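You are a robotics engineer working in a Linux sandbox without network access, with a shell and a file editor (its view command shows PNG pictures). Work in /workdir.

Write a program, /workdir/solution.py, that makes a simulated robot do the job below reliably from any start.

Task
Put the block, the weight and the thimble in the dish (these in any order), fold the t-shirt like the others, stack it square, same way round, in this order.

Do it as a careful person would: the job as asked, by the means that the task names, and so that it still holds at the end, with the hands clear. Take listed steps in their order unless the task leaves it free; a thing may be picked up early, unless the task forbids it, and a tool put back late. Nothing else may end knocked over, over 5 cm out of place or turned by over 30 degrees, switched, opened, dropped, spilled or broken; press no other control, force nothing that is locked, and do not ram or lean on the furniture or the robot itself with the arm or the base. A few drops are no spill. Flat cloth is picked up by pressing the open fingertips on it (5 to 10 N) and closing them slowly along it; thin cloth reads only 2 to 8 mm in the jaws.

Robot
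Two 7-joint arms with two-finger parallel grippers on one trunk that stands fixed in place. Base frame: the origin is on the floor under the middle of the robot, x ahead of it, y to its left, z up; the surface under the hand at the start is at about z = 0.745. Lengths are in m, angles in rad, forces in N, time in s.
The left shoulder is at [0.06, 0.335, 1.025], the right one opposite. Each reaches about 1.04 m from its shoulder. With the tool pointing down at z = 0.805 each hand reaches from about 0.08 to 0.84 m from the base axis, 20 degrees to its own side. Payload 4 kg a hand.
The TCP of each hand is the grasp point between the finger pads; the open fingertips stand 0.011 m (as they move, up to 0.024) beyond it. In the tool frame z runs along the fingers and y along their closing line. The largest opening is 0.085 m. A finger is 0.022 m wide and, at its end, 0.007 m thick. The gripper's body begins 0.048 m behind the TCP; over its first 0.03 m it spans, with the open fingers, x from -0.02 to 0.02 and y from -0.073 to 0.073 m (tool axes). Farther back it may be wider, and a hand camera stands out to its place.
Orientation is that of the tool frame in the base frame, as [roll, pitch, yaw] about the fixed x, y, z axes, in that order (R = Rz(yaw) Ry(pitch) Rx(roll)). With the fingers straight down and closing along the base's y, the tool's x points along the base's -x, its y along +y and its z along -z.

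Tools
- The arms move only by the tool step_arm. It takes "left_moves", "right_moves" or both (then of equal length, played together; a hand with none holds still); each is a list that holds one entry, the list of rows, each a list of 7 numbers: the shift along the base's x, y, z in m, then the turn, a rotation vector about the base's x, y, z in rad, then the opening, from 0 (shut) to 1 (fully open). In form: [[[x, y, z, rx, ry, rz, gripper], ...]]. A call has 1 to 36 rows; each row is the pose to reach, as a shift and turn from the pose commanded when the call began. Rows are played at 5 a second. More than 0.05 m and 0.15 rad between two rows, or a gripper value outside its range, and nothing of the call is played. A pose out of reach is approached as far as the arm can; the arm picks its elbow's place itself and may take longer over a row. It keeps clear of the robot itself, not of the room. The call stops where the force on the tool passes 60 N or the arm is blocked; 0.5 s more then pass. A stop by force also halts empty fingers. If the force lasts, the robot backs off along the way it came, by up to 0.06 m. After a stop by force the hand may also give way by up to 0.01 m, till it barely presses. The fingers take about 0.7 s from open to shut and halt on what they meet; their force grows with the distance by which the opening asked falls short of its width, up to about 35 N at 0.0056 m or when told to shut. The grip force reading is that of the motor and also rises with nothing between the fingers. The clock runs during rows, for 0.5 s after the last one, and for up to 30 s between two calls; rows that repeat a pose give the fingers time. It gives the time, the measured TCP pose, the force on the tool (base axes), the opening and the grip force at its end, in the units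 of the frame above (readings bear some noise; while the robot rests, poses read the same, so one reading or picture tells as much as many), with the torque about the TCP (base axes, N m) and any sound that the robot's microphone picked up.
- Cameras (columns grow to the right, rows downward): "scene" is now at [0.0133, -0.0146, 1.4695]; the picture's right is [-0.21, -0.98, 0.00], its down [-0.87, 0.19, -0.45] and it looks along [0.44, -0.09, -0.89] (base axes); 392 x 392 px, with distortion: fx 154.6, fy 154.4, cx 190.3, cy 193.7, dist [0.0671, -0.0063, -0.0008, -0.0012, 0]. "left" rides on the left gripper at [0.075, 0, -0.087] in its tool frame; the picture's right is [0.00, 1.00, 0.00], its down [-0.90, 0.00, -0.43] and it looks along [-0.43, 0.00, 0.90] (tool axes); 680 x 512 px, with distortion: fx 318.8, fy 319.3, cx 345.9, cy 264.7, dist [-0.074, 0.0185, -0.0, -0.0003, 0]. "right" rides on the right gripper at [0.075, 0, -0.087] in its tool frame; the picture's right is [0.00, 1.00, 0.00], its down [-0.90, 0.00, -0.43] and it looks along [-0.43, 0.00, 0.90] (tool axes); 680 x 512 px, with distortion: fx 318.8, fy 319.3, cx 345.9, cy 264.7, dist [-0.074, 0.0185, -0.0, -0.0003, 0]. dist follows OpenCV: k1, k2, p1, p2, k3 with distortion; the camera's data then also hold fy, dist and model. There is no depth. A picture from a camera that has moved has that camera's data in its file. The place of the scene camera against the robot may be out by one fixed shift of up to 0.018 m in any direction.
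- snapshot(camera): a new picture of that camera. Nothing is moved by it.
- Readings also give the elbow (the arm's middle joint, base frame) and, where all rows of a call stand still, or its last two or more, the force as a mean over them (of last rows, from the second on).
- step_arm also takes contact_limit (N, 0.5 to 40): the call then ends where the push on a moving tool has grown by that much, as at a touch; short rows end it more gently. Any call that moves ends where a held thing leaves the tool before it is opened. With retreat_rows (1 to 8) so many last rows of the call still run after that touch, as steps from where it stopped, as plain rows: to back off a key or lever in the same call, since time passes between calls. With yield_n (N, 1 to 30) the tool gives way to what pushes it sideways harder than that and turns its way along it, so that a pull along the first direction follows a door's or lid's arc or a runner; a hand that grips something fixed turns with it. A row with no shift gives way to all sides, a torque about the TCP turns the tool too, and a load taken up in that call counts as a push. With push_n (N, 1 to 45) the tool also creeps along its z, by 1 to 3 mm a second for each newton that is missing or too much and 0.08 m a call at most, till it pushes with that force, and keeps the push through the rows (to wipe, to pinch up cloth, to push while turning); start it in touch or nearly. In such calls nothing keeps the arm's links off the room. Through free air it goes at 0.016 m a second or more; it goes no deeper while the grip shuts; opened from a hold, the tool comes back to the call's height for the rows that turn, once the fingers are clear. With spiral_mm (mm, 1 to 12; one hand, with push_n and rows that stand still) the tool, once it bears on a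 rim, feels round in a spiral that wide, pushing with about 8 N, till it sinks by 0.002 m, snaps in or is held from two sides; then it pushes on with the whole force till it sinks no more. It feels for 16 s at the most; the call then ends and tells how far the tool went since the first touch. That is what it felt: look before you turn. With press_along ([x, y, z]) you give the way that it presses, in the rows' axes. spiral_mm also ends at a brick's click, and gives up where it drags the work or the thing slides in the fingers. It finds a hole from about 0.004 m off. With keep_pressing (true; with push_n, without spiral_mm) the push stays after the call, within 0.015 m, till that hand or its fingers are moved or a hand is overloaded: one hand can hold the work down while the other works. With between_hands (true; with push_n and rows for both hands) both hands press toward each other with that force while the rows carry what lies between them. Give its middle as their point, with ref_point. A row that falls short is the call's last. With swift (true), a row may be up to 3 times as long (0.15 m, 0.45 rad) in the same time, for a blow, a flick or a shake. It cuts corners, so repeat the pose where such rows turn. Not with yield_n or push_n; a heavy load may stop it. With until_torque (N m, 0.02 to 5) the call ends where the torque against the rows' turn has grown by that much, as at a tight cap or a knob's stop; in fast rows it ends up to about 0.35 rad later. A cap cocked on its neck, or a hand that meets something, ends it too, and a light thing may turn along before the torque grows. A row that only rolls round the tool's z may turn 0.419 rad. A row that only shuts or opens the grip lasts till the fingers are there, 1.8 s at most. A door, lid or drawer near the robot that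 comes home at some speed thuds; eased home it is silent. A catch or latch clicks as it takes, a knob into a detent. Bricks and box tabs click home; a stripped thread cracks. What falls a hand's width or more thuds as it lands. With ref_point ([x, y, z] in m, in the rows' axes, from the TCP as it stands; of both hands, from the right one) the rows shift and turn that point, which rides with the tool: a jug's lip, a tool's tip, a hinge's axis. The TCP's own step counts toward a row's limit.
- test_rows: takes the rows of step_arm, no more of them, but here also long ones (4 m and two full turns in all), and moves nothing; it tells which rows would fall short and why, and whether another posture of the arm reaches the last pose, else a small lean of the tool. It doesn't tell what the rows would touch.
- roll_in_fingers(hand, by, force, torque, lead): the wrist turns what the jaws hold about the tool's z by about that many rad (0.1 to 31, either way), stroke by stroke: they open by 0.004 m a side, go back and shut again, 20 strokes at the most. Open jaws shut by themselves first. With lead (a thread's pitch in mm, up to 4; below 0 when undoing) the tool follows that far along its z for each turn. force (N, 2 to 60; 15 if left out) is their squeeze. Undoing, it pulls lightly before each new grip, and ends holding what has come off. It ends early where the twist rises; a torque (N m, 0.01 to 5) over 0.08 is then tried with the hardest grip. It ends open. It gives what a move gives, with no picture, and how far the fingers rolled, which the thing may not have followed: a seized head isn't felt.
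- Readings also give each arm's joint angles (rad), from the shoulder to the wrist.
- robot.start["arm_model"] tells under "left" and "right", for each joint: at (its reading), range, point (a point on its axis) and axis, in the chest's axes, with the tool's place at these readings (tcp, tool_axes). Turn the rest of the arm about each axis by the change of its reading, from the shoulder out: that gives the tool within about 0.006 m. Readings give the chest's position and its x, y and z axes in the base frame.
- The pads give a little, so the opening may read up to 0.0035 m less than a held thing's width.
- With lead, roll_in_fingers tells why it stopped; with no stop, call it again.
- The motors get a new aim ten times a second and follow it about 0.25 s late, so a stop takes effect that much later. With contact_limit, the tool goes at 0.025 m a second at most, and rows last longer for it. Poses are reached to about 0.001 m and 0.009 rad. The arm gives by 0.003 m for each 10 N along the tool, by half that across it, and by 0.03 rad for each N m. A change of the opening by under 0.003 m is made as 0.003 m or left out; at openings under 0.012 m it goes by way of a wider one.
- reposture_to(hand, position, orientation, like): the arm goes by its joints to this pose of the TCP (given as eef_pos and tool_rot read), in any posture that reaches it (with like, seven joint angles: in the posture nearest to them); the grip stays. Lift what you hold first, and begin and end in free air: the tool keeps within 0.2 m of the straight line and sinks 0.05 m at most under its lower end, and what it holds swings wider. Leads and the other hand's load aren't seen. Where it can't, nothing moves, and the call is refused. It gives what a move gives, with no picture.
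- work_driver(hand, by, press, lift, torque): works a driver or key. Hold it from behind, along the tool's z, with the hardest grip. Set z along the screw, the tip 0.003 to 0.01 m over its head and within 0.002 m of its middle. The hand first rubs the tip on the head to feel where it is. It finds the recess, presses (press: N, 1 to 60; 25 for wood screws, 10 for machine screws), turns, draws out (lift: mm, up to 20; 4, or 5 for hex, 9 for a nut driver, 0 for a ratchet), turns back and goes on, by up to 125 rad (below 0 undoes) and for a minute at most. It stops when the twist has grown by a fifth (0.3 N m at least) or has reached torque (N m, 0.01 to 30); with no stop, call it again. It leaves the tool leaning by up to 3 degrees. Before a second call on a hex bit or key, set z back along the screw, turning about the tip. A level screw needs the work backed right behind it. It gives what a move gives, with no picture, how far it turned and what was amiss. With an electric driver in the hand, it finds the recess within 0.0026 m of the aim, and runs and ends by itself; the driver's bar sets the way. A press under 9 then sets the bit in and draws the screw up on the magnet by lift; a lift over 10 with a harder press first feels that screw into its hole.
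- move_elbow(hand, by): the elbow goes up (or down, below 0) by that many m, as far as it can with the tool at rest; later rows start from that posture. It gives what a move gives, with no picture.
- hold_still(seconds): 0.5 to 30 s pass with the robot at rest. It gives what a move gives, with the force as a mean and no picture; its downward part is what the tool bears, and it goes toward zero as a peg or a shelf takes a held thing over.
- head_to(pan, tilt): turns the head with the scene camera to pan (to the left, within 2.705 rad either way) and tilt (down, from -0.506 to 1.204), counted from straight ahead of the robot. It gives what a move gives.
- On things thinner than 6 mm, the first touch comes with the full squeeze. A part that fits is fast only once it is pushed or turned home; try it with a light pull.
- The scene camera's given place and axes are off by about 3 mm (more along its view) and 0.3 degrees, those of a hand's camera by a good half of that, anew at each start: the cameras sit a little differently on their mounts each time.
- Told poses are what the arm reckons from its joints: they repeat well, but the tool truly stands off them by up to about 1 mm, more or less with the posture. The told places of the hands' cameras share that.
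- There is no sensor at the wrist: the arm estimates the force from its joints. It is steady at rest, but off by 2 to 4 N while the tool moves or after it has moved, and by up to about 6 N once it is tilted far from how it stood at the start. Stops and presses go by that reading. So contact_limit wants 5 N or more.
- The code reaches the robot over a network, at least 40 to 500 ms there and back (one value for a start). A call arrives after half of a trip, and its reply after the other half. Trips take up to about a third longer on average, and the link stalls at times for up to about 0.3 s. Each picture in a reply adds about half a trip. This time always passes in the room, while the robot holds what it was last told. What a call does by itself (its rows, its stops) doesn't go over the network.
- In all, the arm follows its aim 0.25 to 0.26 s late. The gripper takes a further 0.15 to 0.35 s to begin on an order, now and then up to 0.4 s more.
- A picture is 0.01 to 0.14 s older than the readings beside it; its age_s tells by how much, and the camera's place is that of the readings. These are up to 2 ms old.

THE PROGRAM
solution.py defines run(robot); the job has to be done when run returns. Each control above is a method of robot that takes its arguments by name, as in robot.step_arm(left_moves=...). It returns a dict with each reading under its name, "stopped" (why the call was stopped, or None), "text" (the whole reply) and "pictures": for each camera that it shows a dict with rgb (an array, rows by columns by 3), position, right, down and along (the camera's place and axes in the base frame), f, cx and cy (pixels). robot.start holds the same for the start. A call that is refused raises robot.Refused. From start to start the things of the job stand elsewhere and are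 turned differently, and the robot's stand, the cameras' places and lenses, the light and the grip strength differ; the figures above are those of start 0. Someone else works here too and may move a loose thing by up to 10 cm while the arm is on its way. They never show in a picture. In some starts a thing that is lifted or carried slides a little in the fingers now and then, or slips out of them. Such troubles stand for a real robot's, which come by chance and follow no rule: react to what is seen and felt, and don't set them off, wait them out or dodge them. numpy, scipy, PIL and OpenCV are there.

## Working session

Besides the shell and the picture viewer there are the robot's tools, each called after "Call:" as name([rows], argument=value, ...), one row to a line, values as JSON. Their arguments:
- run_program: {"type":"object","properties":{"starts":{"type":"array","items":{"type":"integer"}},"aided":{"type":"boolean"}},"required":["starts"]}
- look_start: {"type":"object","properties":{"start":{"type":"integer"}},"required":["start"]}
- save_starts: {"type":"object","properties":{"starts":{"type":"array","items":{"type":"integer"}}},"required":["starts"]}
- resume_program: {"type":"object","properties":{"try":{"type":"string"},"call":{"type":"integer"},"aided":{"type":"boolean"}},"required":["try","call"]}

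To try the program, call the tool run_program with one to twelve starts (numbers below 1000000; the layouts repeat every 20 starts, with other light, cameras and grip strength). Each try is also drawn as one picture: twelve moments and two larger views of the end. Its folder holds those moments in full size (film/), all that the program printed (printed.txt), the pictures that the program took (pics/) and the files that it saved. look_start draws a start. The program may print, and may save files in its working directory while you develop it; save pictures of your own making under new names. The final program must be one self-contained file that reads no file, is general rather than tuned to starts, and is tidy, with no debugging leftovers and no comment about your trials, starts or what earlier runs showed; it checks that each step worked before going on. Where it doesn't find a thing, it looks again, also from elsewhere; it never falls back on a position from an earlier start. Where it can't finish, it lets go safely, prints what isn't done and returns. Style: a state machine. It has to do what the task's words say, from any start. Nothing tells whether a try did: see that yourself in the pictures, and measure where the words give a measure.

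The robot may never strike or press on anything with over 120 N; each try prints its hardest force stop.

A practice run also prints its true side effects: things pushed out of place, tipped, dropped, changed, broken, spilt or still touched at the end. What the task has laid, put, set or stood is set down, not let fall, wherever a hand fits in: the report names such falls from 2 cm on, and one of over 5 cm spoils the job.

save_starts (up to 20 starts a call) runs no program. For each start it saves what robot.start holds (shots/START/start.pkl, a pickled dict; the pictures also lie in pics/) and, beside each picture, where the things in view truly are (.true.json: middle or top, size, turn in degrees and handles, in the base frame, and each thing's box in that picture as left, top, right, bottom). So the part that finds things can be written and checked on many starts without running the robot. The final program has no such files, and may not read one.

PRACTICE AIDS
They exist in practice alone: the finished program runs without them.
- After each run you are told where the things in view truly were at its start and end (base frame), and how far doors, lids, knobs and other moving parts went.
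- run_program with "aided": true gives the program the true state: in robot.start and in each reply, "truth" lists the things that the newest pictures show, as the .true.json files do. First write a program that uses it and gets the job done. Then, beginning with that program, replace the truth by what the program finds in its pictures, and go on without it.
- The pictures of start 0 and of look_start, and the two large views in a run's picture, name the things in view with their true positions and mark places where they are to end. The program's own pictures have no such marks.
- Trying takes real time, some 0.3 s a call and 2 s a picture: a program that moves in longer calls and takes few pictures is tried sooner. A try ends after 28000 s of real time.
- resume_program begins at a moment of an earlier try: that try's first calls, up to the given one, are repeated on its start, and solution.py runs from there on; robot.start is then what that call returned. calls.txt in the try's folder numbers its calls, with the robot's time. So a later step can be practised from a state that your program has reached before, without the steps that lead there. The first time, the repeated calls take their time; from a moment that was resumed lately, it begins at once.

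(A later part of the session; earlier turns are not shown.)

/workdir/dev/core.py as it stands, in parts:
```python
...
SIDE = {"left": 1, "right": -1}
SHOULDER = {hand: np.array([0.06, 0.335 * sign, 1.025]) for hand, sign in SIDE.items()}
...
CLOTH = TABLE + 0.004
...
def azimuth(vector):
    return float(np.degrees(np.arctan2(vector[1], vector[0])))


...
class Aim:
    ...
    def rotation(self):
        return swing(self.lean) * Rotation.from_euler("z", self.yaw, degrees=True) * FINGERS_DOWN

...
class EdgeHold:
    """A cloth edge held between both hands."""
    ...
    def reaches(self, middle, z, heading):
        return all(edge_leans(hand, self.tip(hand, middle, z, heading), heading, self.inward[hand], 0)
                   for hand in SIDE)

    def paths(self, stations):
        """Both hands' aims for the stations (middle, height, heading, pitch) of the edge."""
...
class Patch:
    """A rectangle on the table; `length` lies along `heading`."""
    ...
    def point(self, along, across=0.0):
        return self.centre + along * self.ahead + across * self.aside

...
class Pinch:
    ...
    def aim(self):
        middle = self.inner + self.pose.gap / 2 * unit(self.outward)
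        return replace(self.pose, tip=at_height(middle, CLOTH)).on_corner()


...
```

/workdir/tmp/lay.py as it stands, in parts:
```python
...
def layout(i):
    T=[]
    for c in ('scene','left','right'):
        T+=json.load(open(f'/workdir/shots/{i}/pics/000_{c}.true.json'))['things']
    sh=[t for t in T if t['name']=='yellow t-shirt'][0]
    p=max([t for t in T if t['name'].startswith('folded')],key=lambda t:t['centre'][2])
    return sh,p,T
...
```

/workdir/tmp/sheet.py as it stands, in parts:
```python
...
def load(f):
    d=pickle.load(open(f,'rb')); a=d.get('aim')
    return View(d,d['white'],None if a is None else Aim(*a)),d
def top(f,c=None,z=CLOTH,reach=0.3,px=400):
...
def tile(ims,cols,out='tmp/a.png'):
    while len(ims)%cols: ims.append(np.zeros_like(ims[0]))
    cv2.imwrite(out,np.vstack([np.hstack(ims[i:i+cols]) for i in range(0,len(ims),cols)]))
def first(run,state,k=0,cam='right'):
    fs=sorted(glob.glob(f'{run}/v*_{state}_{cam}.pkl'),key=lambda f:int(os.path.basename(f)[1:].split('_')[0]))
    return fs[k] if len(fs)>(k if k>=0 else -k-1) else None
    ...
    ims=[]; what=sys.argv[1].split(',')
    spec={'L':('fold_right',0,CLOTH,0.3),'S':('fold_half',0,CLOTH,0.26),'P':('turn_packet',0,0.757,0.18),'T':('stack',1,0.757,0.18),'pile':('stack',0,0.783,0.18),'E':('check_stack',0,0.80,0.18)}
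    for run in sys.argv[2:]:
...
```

View /workdir/tmp/a.png

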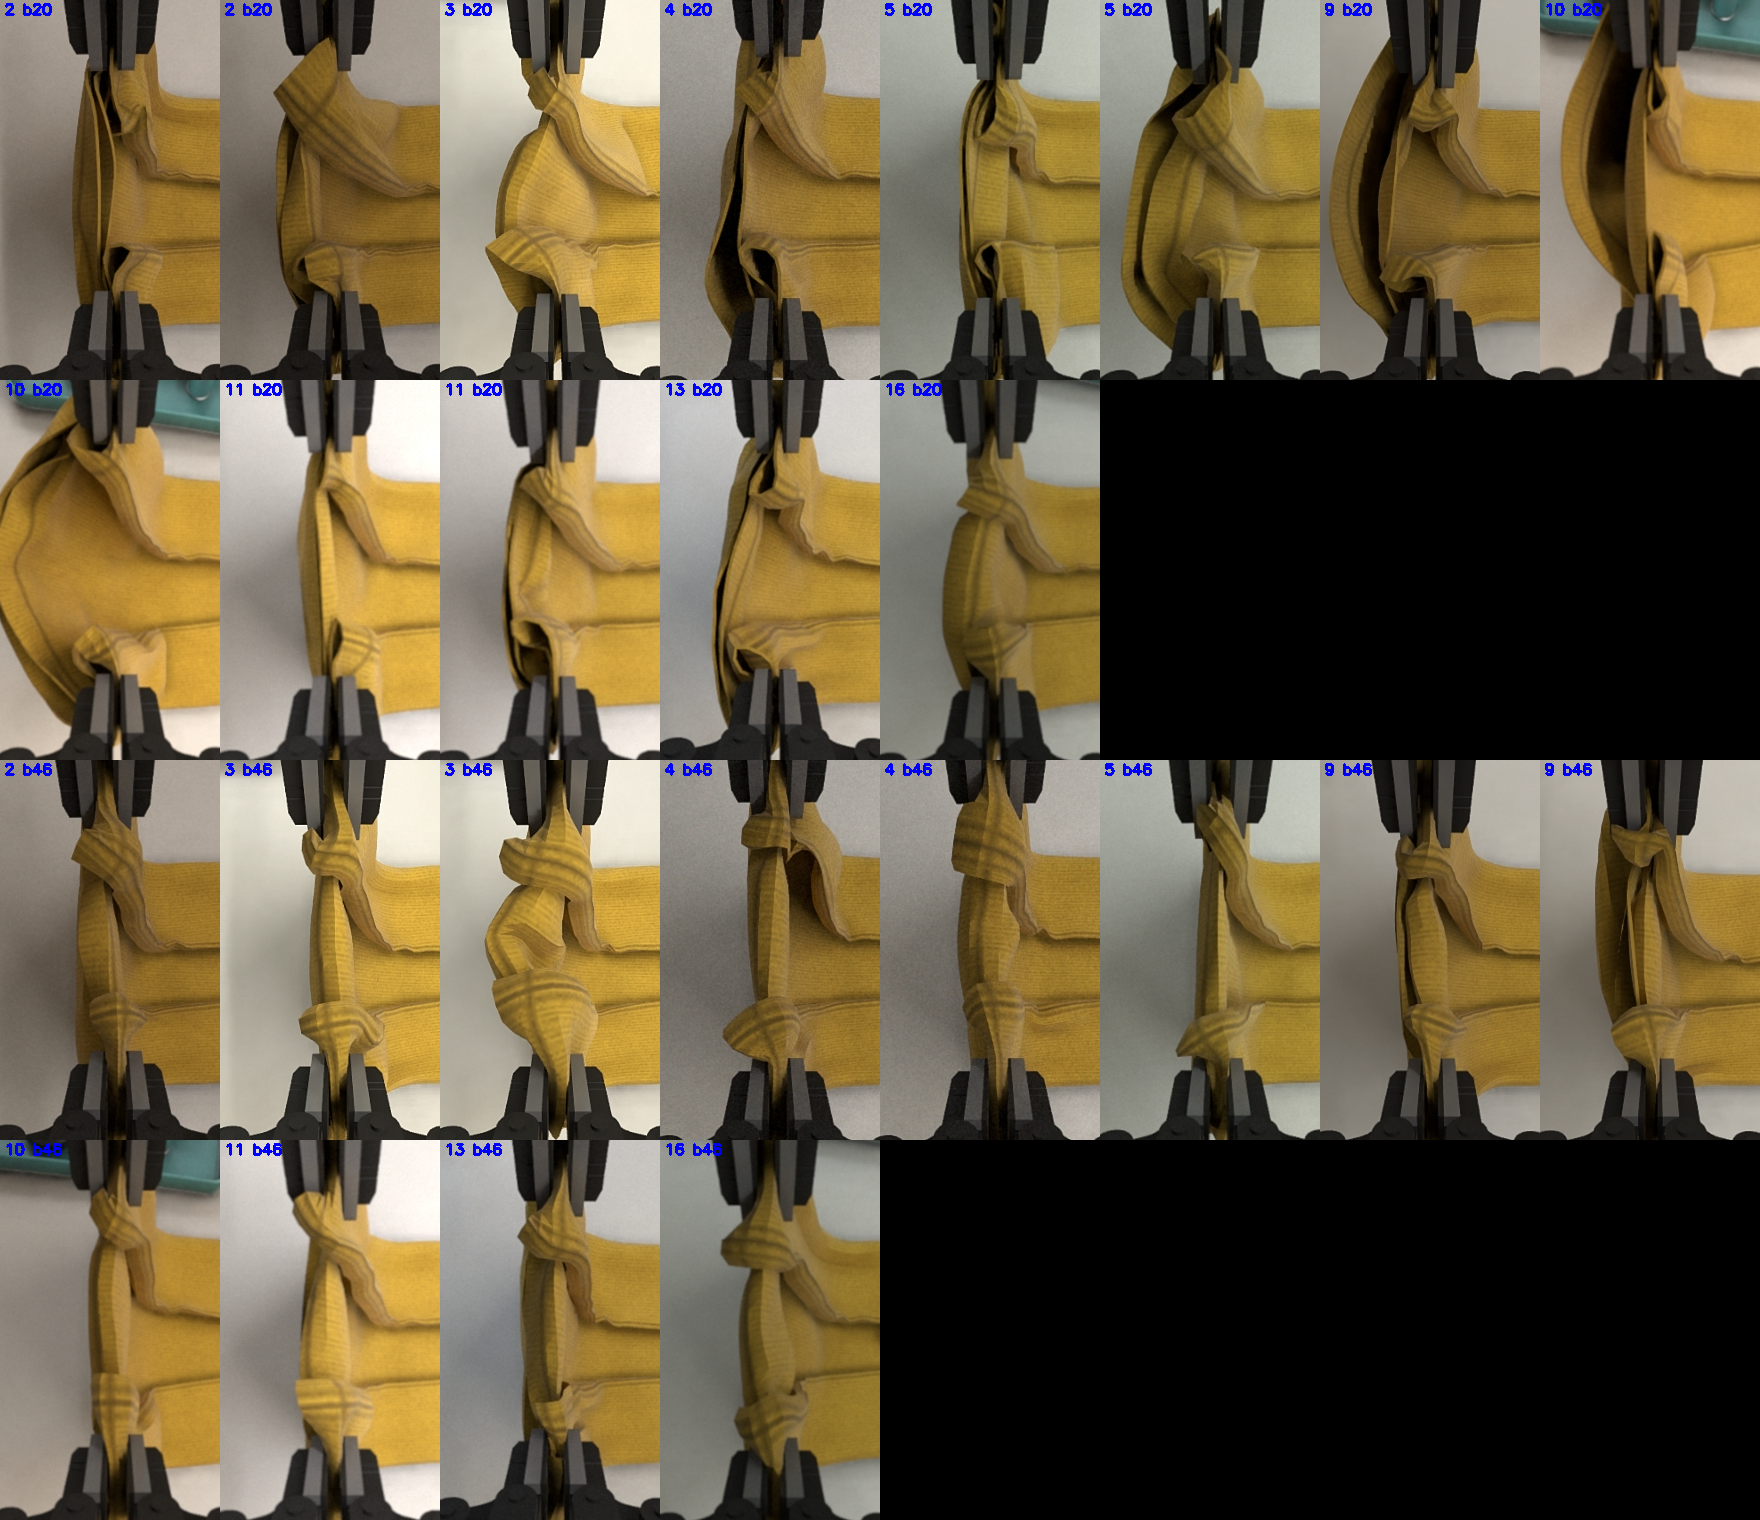

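```bash
cd /workdir; python - <<'EOF'
import sys; sys.path.insert(0,'tmp')
from sheet import *
ims=[]
S=(2,3,4,5,9,10,11,13,16)
for s in S: ims.append(top(first(f'runs/026_start{s}','fold_right',0),None,CLOTH,0.28,480)[:,120:330+90][:, :300][:, 20:230+0] if 0 else top(first(f'runs/026_start{s}','fold_right',0),None,CLOTH,0.28,480)[:,130:340])
for s in S: ims.append(top(first(f'runs/026_start{s}','fold_half',0),None,CLOTH,0.27,480)[:,135:345])
tile(ims,9)
fs=sorted(glob.glob('runs/026_start12/v*'))
print([os.path.basename(f) for f in fs])
ims=[]
for f in fs[5:17]:
    im=cv2.resize(load(f)[1]['rgb'][:,:,::-1],None,fx=0.6,fy=0.6,interpolation=cv2.INTER_AREA); cv2.putText(im,os.path.basename(f),(4,14),0,0.5,(255,0,0),2); ims.append(im)
tile(ims,4,'tmp/b.png')
EOF
```

```text
['v00_survey_scene.pkl', 'v01_survey_left.pkl', 'v02_survey_right.pkl', 'v03_survey_right.pkl', 'v04_survey_left.pkl', 'v05_clear_thing_left.pkl', 'v06_clear_thing_left.pkl', 'v07_clear_thing_left.pkl', 'v08_clear_thing_left.pkl', 'v09_clear_thing_left.pkl', 'v10_clear_thing_left.pkl', 'v11_clear_thing_left.pkl', 'v12_clear_thing_right.pkl', 'v13_clear_thing_right.pkl', 'v14_clear_thing_left.pkl', 'v15_clear_thing_left.pkl', 'v16_clear_thing_left.pkl', 'v17_clear_thing_left.pkl', 'v18_clear_thing_left.pkl', 'v19_clear_thing_left.pkl', 'v20_clear_thing_left.pkl', 'v21_clear_thing_left.pkl', 'v22_clear_thing_left.pkl', 'v23_clear_thing_left.pkl', 'v24_clear_thing_left.pkl', 'v25_clear_thing_left.pkl', 'v26_clear_thing_left.pkl', 'v27_clear_thing_left.pkl', 'v28_clear_thing_left.pkl', 'v29_clear_thing_left.pkl', 'v30_clear_thing_left.pkl', 'v31_clear_thing_left.pkl', 'v32_clear_thing_left.pkl', 'v33_clear_thing_left.pkl', 'v34_clear_thing_left.pkl', 'v35_clear_thing_left.pkl', 'v36_clear_thing_left.pkl',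 'v37_clear_thing_left.pkl', 'v38_clear_thing_left.pkl', 'v39_clear_thing_left.pkl', 'v40_clear_thing_left.pkl', 'v41_clear_thing_left.pkl', 'v42_clear_thing_left.pkl']
```

View /workdir/tmp/a.png

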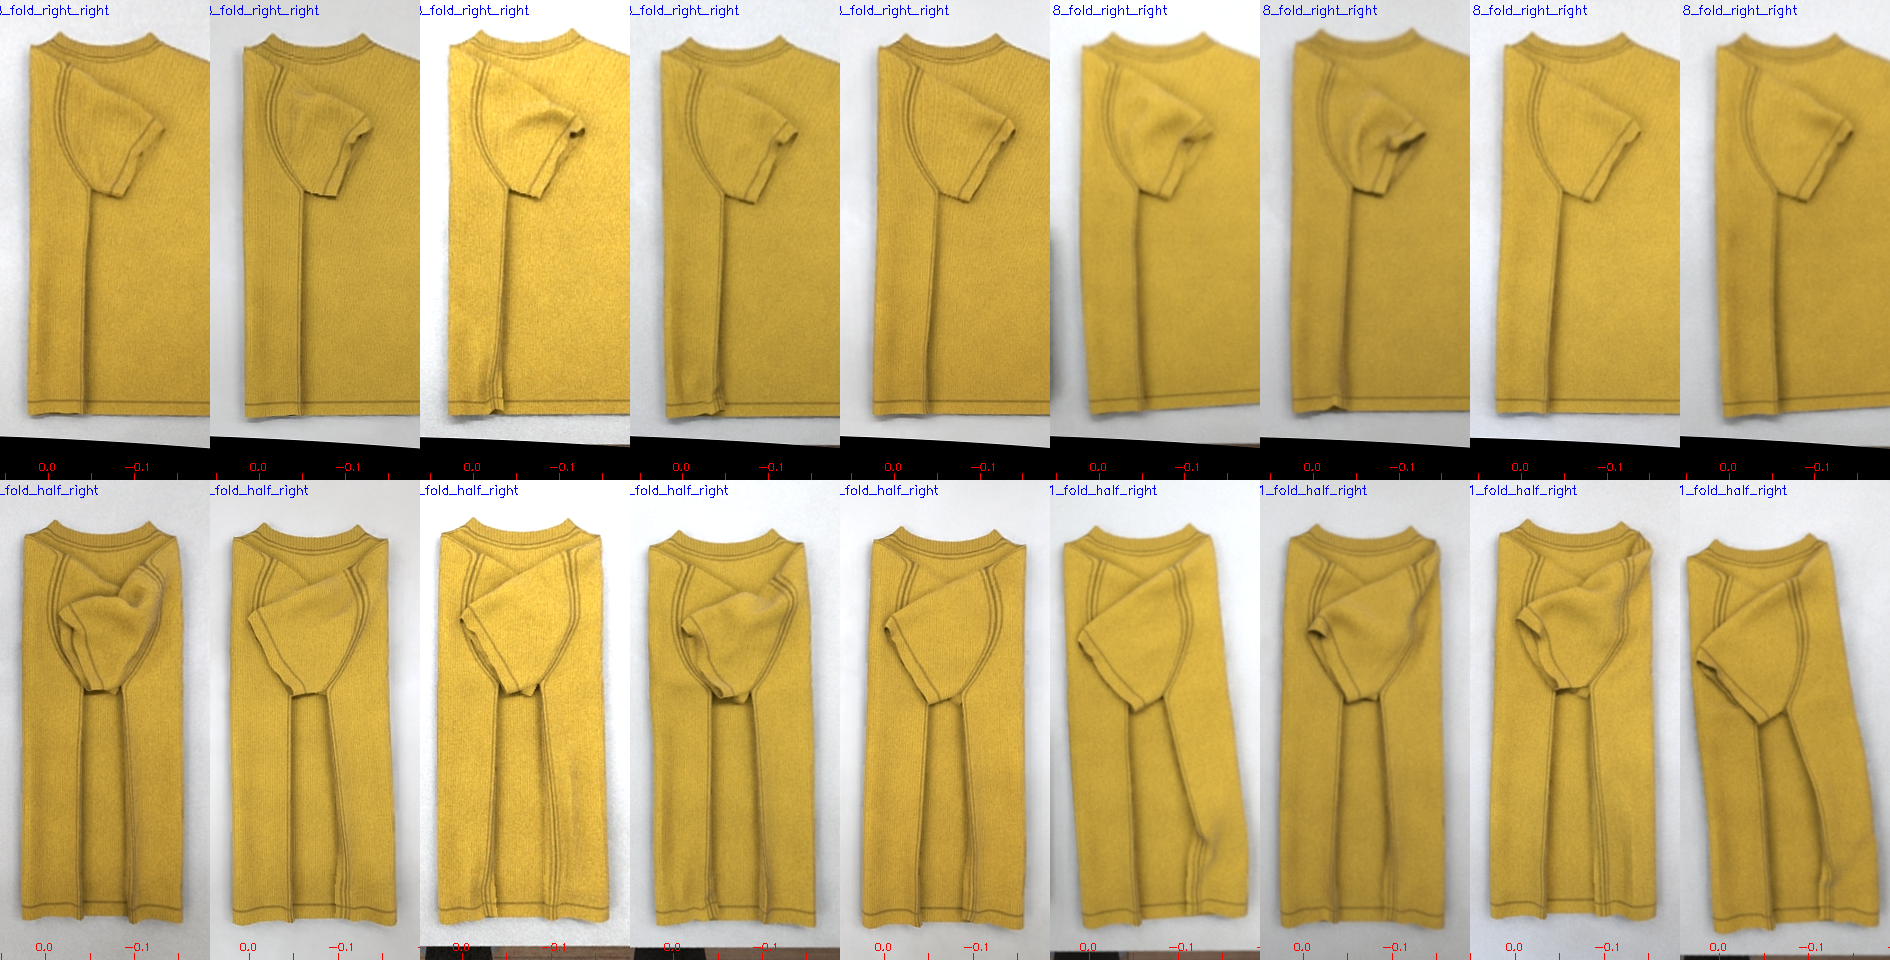

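View /workdir/tmp/b.png

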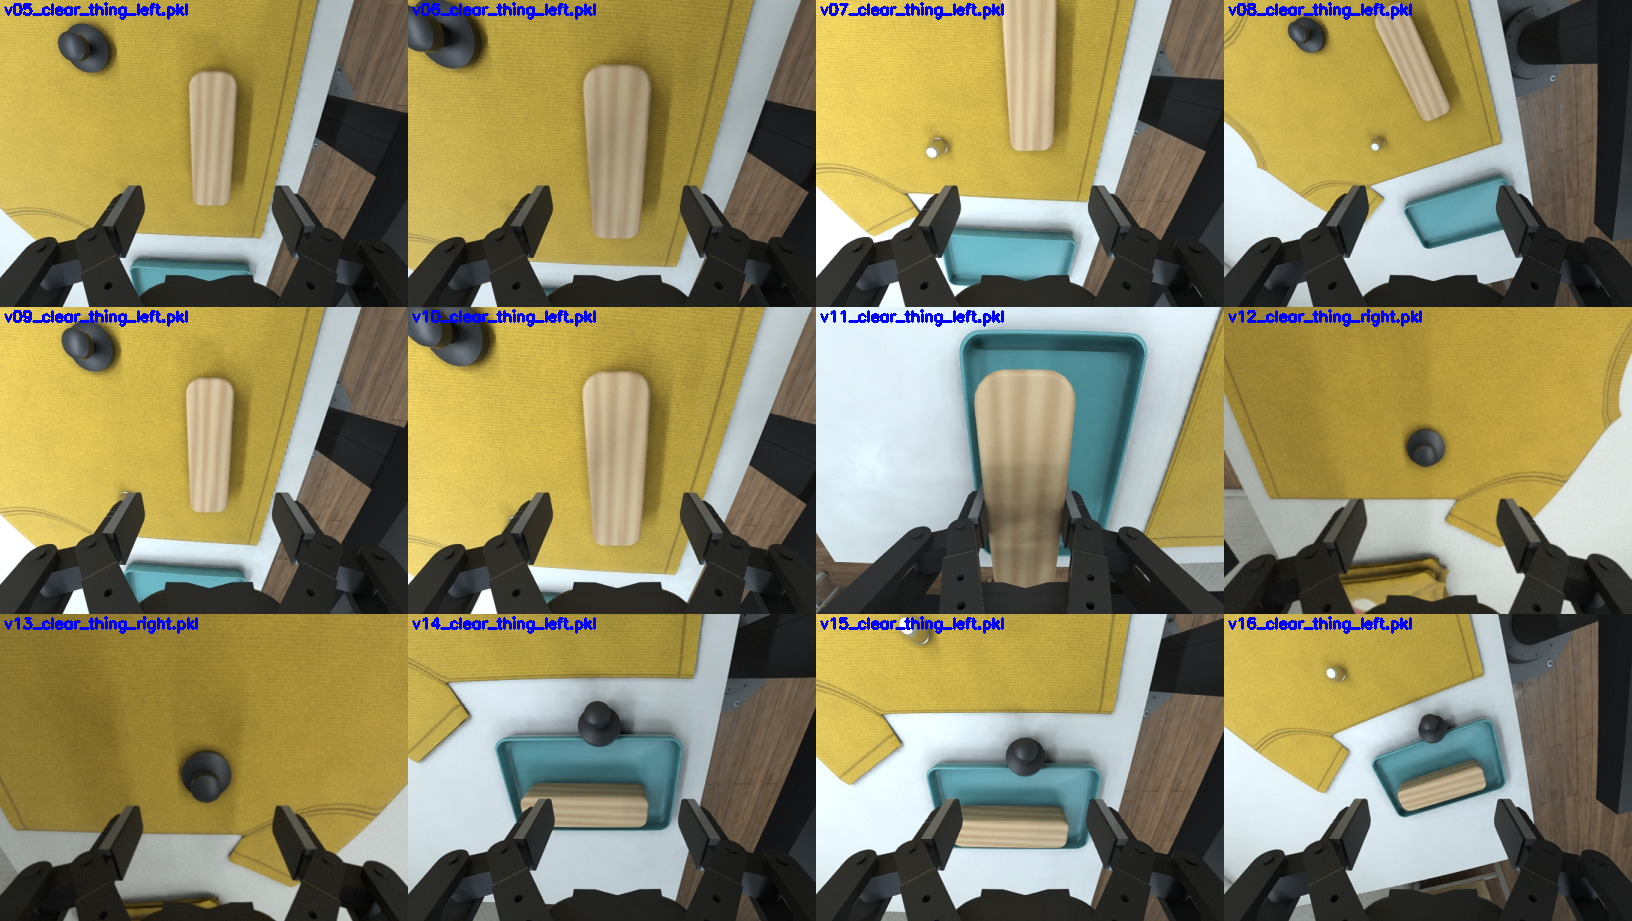

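```bash
cd /workdir; python - <<'EOF'
import sys; sys.path.insert(0,'tmp')
from sheet import *
ims=[]
for s in (0,1,6):
    im=load(first(f'runs/025_start{s}','check_stack'))[1]['rgb'][:,:,::-1]
    ims.append(cv2.resize(im[60:330,190:490],None,fx=2,fy=2,interpolation=cv2.INTER_CUBIC))
for s in (0,1,6):
    f=first(f'runs/025_start{s}','stack',2 if s<6 else -1); im=load(f)[1]['rgb'][:,:,::-1]
    ims.append(cv2.resize(im[0:450,60:560],(600,540),interpolation=cv2.INTER_CUBIC))
tile(ims,3)
EOF
```

```text
(no output)
```

View /workdir/tmp/a.png

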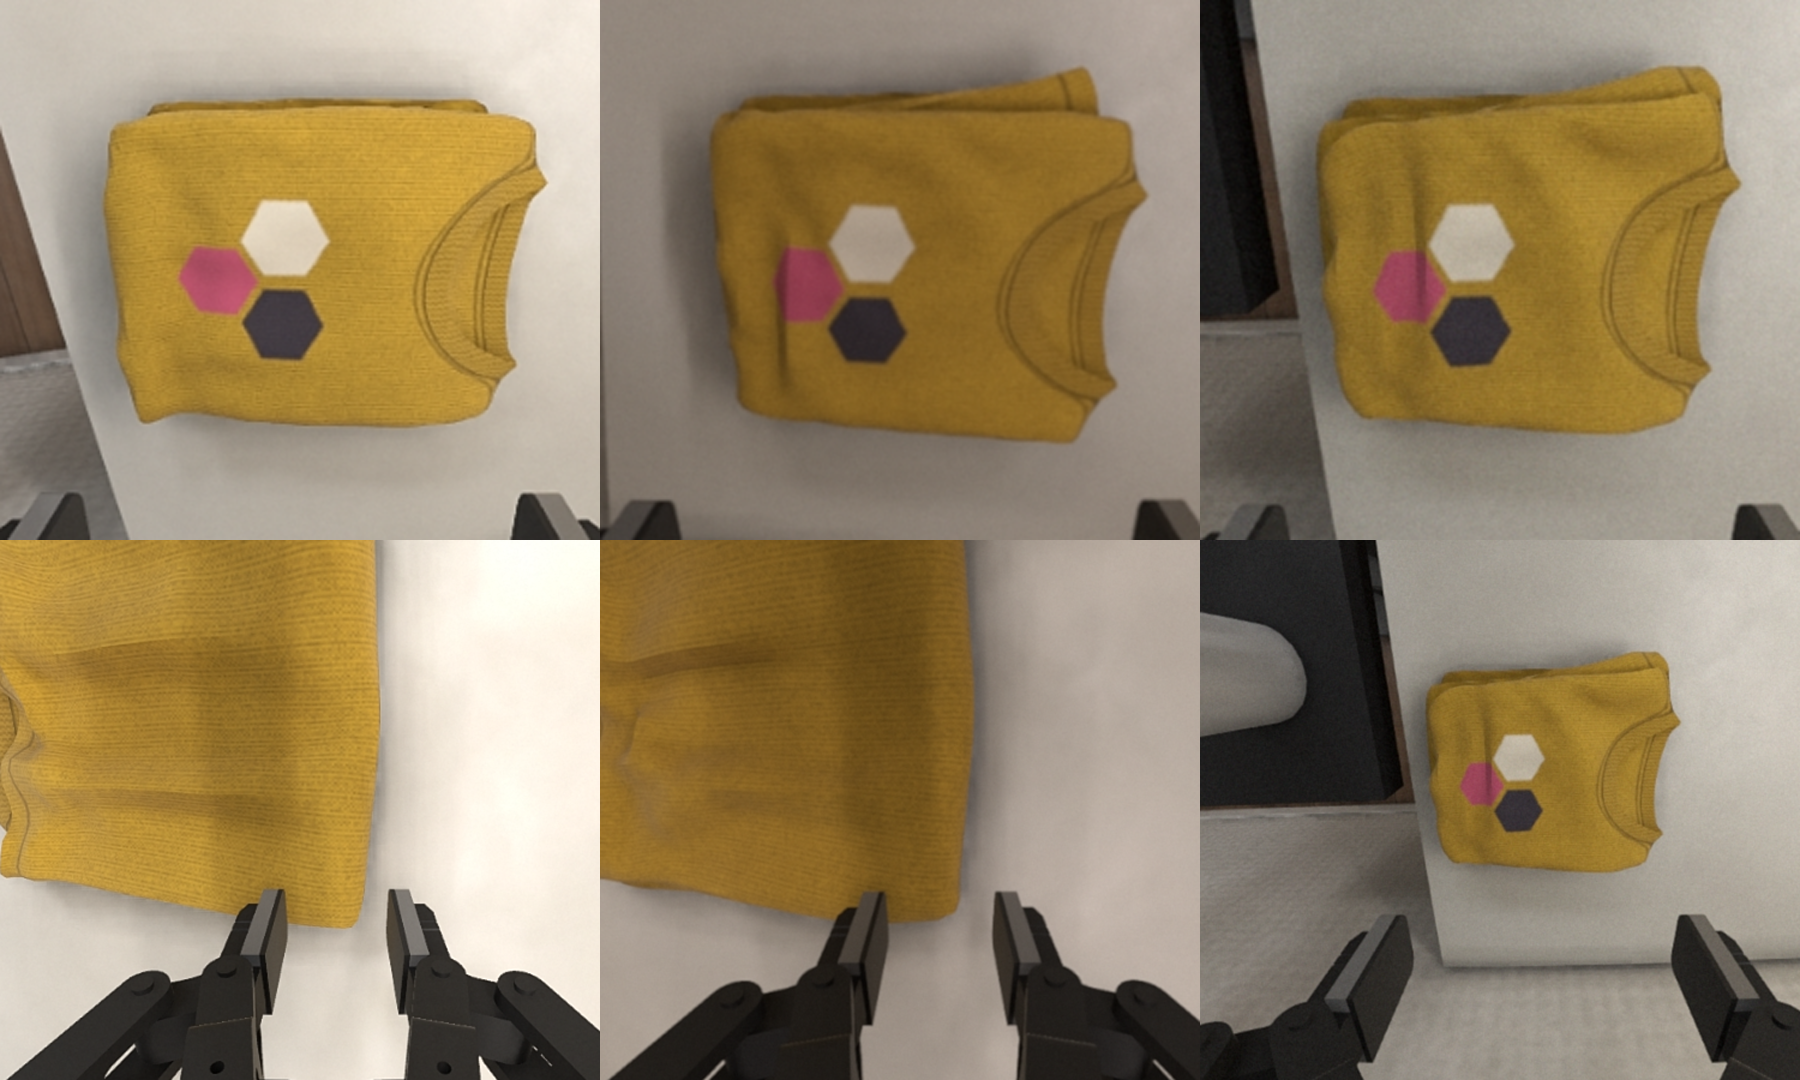

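```bash
cd /workdir; cat > tmp/kin.py <<'EOF'
import sys,pickle; sys.path.insert(0,'/workdir/dev'); sys.path.insert(0,'/workdir/tmp')
from core import *; from lay import layout
from scipy.optimize import least_squares
M=pickle.load(open('/workdir/shots/0/start.pkl','rb'))['arm_model']; C=np.array([0,0,1.025])
def fk(hand,q):
    m=M[hand]; R=np.eye(3); t=np.zeros(3); pts=[]
    for p,a,q0,qi in zip(np.array(m['point']),np.array(m['axis']),m['at'],q):
        pts.append(R@p+t+C); r=Rotation.from_rotvec(a*(qi-q0)).as_matrix(); t=t+R@(p-r@p); R=R@r
    return R@np.array(m['tcp'])+t+C, R@np.array(m['tool_axes']).T, np.array(pts)
def ik(hand,aim,j3,q0=None):
    if q0 is None:
        az=np.radians(azimuth(aim.tip-SHOULDER[hand])); s=SIDE[hand]
        q0=np.array([-s*az,0.4,j3,1.4,0,1.3,np.pi-s*(np.radians(aim.yaw)-az)])
    def f(x):
        q=np.insert(x,2,j3); p,R,_=fk(hand,q)
        return np.r_[p-aim.tcp,0.3*(Rotation.from_matrix(R)*aim.rotation.inv()).as_rotvec()]
    r=least_squares(f,np.delete(q0,2)); q=np.insert(r.x,2,j3)
    return q,np.linalg.norm(r.fun),fk(hand,q)[2]
if __name__=='__main__':
  for i in (14,10,7,4,5,3,1,6):
    sh,p,T=layout(i); pile=Patch(np.array(p['centre'][:2]),p['yaw']+90,0.222,0.172); wall=sh['neck'][1]-0.633
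    hold=EdgeHold(0.066,{'left':30,'right':10})
    s=next(a for a in np.arange(0.159,0,-0.002) if hold.reaches(pile.point(a),0.96,pile.heading))
    P=hold.paths([(pile.point(s),0.96,pile.heading,30),(pile.point(-0.082),0.80,pile.heading,10)])
    print(i,'pile',pile.centre.round(3),round(pile.heading),'s',round(s,3),'wall',round(wall,2))
    for k in (0,1):
      for h in SIDE:
        a=P[h][k]; q,e,pts=ik(h,a,0.0)
        print('   ',k,h[0],'lean',a.lean.round(),'q',np.degrees(q).round(),'e',round(e,3),'elbow',pts[3].round(2),'wrist',pts[5].round(2))
EOF
python tmp/kin.py
```

```text
14 pile [ 0.581 -0.546] -4 s 0.139 wall -0.8
    0 l lean [ 54. -63.] q [ 52.  83.   0.  20. -18.  -7. 101.] e 0.0 elbow [0.32 0.01 1.07] wrist [ 0.51 -0.24  1.  ]
    0 r lean [81.  9.] q [ -45.   50.    0.  104. -122.   66.  246.] e 0.0 elbow [ 0.28 -0.56  1.29] wrist [ 0.39 -0.66  1.01]
    1 l lean [ 16. -35.] q [60. 75.  0. 28. -5. 39. 43.] e 0.0 elbow [ 0.27 -0.02  1.14] wrist [ 0.42 -0.29  1.07]
    1 r lean [21.  9.] q [-46.  38.   0. 104. -39.  35. 166.] e 0.0 elbow [ 0.23 -0.52  1.36] wrist [ 0.37 -0.66  1.11]
10 pile [ 0.595 -0.56 ] -18 s 0.073 wall -0.8
    0 l lean [ 50. -67.] q [54. 83.  0. 21. -4. -8. 90.] e 0.0 elbow [ 0.31 -0.    1.07] wrist [ 0.49 -0.25  1.  ]
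    0 r lean [ 82. -11.] q [-47.  47.   0. 121.  40. -74.  81.] e 0.0 elbow [ 0.27 -0.56  1.31] wrist [ 0.32 -0.6   1.  ]
    1 l lean [ 14. -41.] q [ 55.  76.   0.  28. -19.  36.  73.] e 0.0 elbow [ 0.3  -0.    1.13] wrist [ 0.46 -0.26  1.05]
    1 r lean [31.  1.] q [-46.  35.   0. 118. -78.  23. 193.] e 0.0 elbow [ 0.22 -0.51  1.37] wrist [ 0.33 -0.6   1.09]
7 pile [ 0.502 -0.568] -12 s 0.153 wall -0.8
    0 l lean [ 50. -69.] q [ 55.  84.   0.  20.  -7. -10.  93.] e 0.0 elbow [ 0.3  -0.01  1.07] wrist [ 0.47 -0.27  0.99]
    0 r lean [84. -3.] q [ -53.   49.    0.  115. -127.   74.  256.] e 0.0 elbow [ 0.25 -0.59  1.3 ] wrist [ 0.31 -0.65  1.  ]
    1 l lean [  7. -35.] q [ 62.  74.   0.  28. -14.  45.  52.] e 0.0 elbow [ 0.26 -0.02  1.14] wrist [ 0.4  -0.3   1.08]
    1 r lean [18.  7.] q [-53.  33.   0. 113. -34.  33. 161.] e 0.0 elbow [ 0.19 -0.52  1.38] wrist [ 0.31 -0.65  1.12]
4 pile [ 0.504 -0.412] 9 s 0.159 wall -0.7
    0 l lean [ 32. -27.] q [50. 56.  0. 41. 10. 42. 34.] e 0.0 elbow [0.29 0.06 1.26] wrist [ 0.48 -0.18  1.22]
    0 r lean [28. 15.] q [-24.  31.   0.  85. -33.  49. 145.] e 0.0 elbow [ 0.26 -0.43  1.38] wrist [ 0.52 -0.54  1.25]
    1 l lean [ 14. -28.] q [62. 54.  0. 70. -2. 24. 23.] e 0.0 elbow [0.22 0.03 1.27] wrist [ 0.34 -0.2   1.09]
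    1 r lean [ 8. 11.] q [-35.  31.   0. 114. -24.  37. 154.] e 0.0 elbow [ 0.24 -0.46  1.38] wrist [ 0.39 -0.56  1.13]
5 pile [ 0.489 -0.449] 25 s 0.159 wall -0.7
    0 l lean [ 38. -17.] q [58. 56.  0. 43. 29. 49.  2.] e 0.0 elbow [0.25 0.04 1.26] wrist [ 0.4  -0.23  1.22]
    0 r lean [22. 22.] q [-26.  35.   0.  78. -35.  60. 160.] e 0.0 elbow [ 0.27 -0.44  1.37] wrist [ 0.54 -0.56  1.25]
    1 l lean [ 21. -23.] q [ 71.  62.   0.  52.  19.  38. -16.] e 0.0 elbow [ 0.19 -0.02  1.22] wrist [ 0.27 -0.29  1.09]
    1 r lean [ 5. 13.] q [-39.  37.   0. 102. -18.  47. 168.] e 0.0 elbow [ 0.25 -0.49  1.36] wrist [ 0.42 -0.62  1.13]
3 pile [ 0.428 -0.522] 26 s 0.159 wall -0.75
    0 l lean [ 41. -16.] q [67. 63.  0. 28. 35. 60. -4.] e 0.0 elbow [ 0.21 -0.01  1.21] wrist [ 0.33 -0.31  1.21]
    0 r lean [25. 24.] q [-38.  33.   0.  83. -38.  64. 174.] e 0.0 elbow [ 0.24 -0.47  1.38] wrist [ 0.46 -0.64  1.24]
    1 l lean [ 21. -24.] q [ 78.  73.   0.  29.  19.  51. -20.] e 0.0 elbow [ 0.15 -0.06  1.15] wrist [ 0.21 -0.36  1.09]
    1 r lean [ 4. 13.] q [-50.  38.   0.  99. -14.  51. 177.] e 0.0 elbow [ 0.22 -0.53  1.36] wrist [ 0.36 -0.69  1.13]
1 pile [ 0.392 -0.597] 10 s 0.159 wall -0.85
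    0 l lean [ 42. -38.] q [67. 68.  0. 28. 37. 36.  9.] e 0.0 elbow [ 0.22 -0.03  1.18] wrist [ 0.33 -0.32  1.15]
    0 r lean [40. 18.] q [-54.  33.   0.  90. -52.  59. 188.] e 0.0 elbow [ 0.19 -0.52  1.38] wrist [ 0.35 -0.73  1.2 ]
    1 l lean [ 15. -34.] q [77. 74.  0. 30. 10. 40.  1.] e 0.0 elbow [ 0.16 -0.06  1.14] wrist [ 0.22 -0.36  1.07]
    1 r lean [ 8. 12.] q [-62.  37.   0. 101. -16.  50. 175.] e 0.0 elbow [ 0.17 -0.56  1.36] wrist [ 0.28 -0.74  1.13]
6 pile [ 0.34 -0.43] -1 s 0.159 wall -0.7
    0 l lean [ 27. -32.] q [60. 47.  0. 61. 13. 32. 30.] e 0.0 elbow [0.22 0.07 1.31] wrist [ 0.36 -0.2   1.22]
    0 r lean [30. 10.] q [-40.  14.   0. 113. -40.  43. 159.] e 0.0 elbow [ 0.13 -0.4   1.43] wrist [ 0.33 -0.55  1.25]
    1 l lean [  9. -30.] q [74. 49.  0. 84. -1. 16. 21.] e 0.0 elbow [0.15 0.03 1.3 ] wrist [ 0.21 -0.19  1.09]
    1 r lean [ 8. 11.] q [-57.  21.   0. 136. -26.  30. 170.] e 0.0 elbow [ 0.14 -0.46  1.42] wrist [ 0.21 -0.56  1.13]
```

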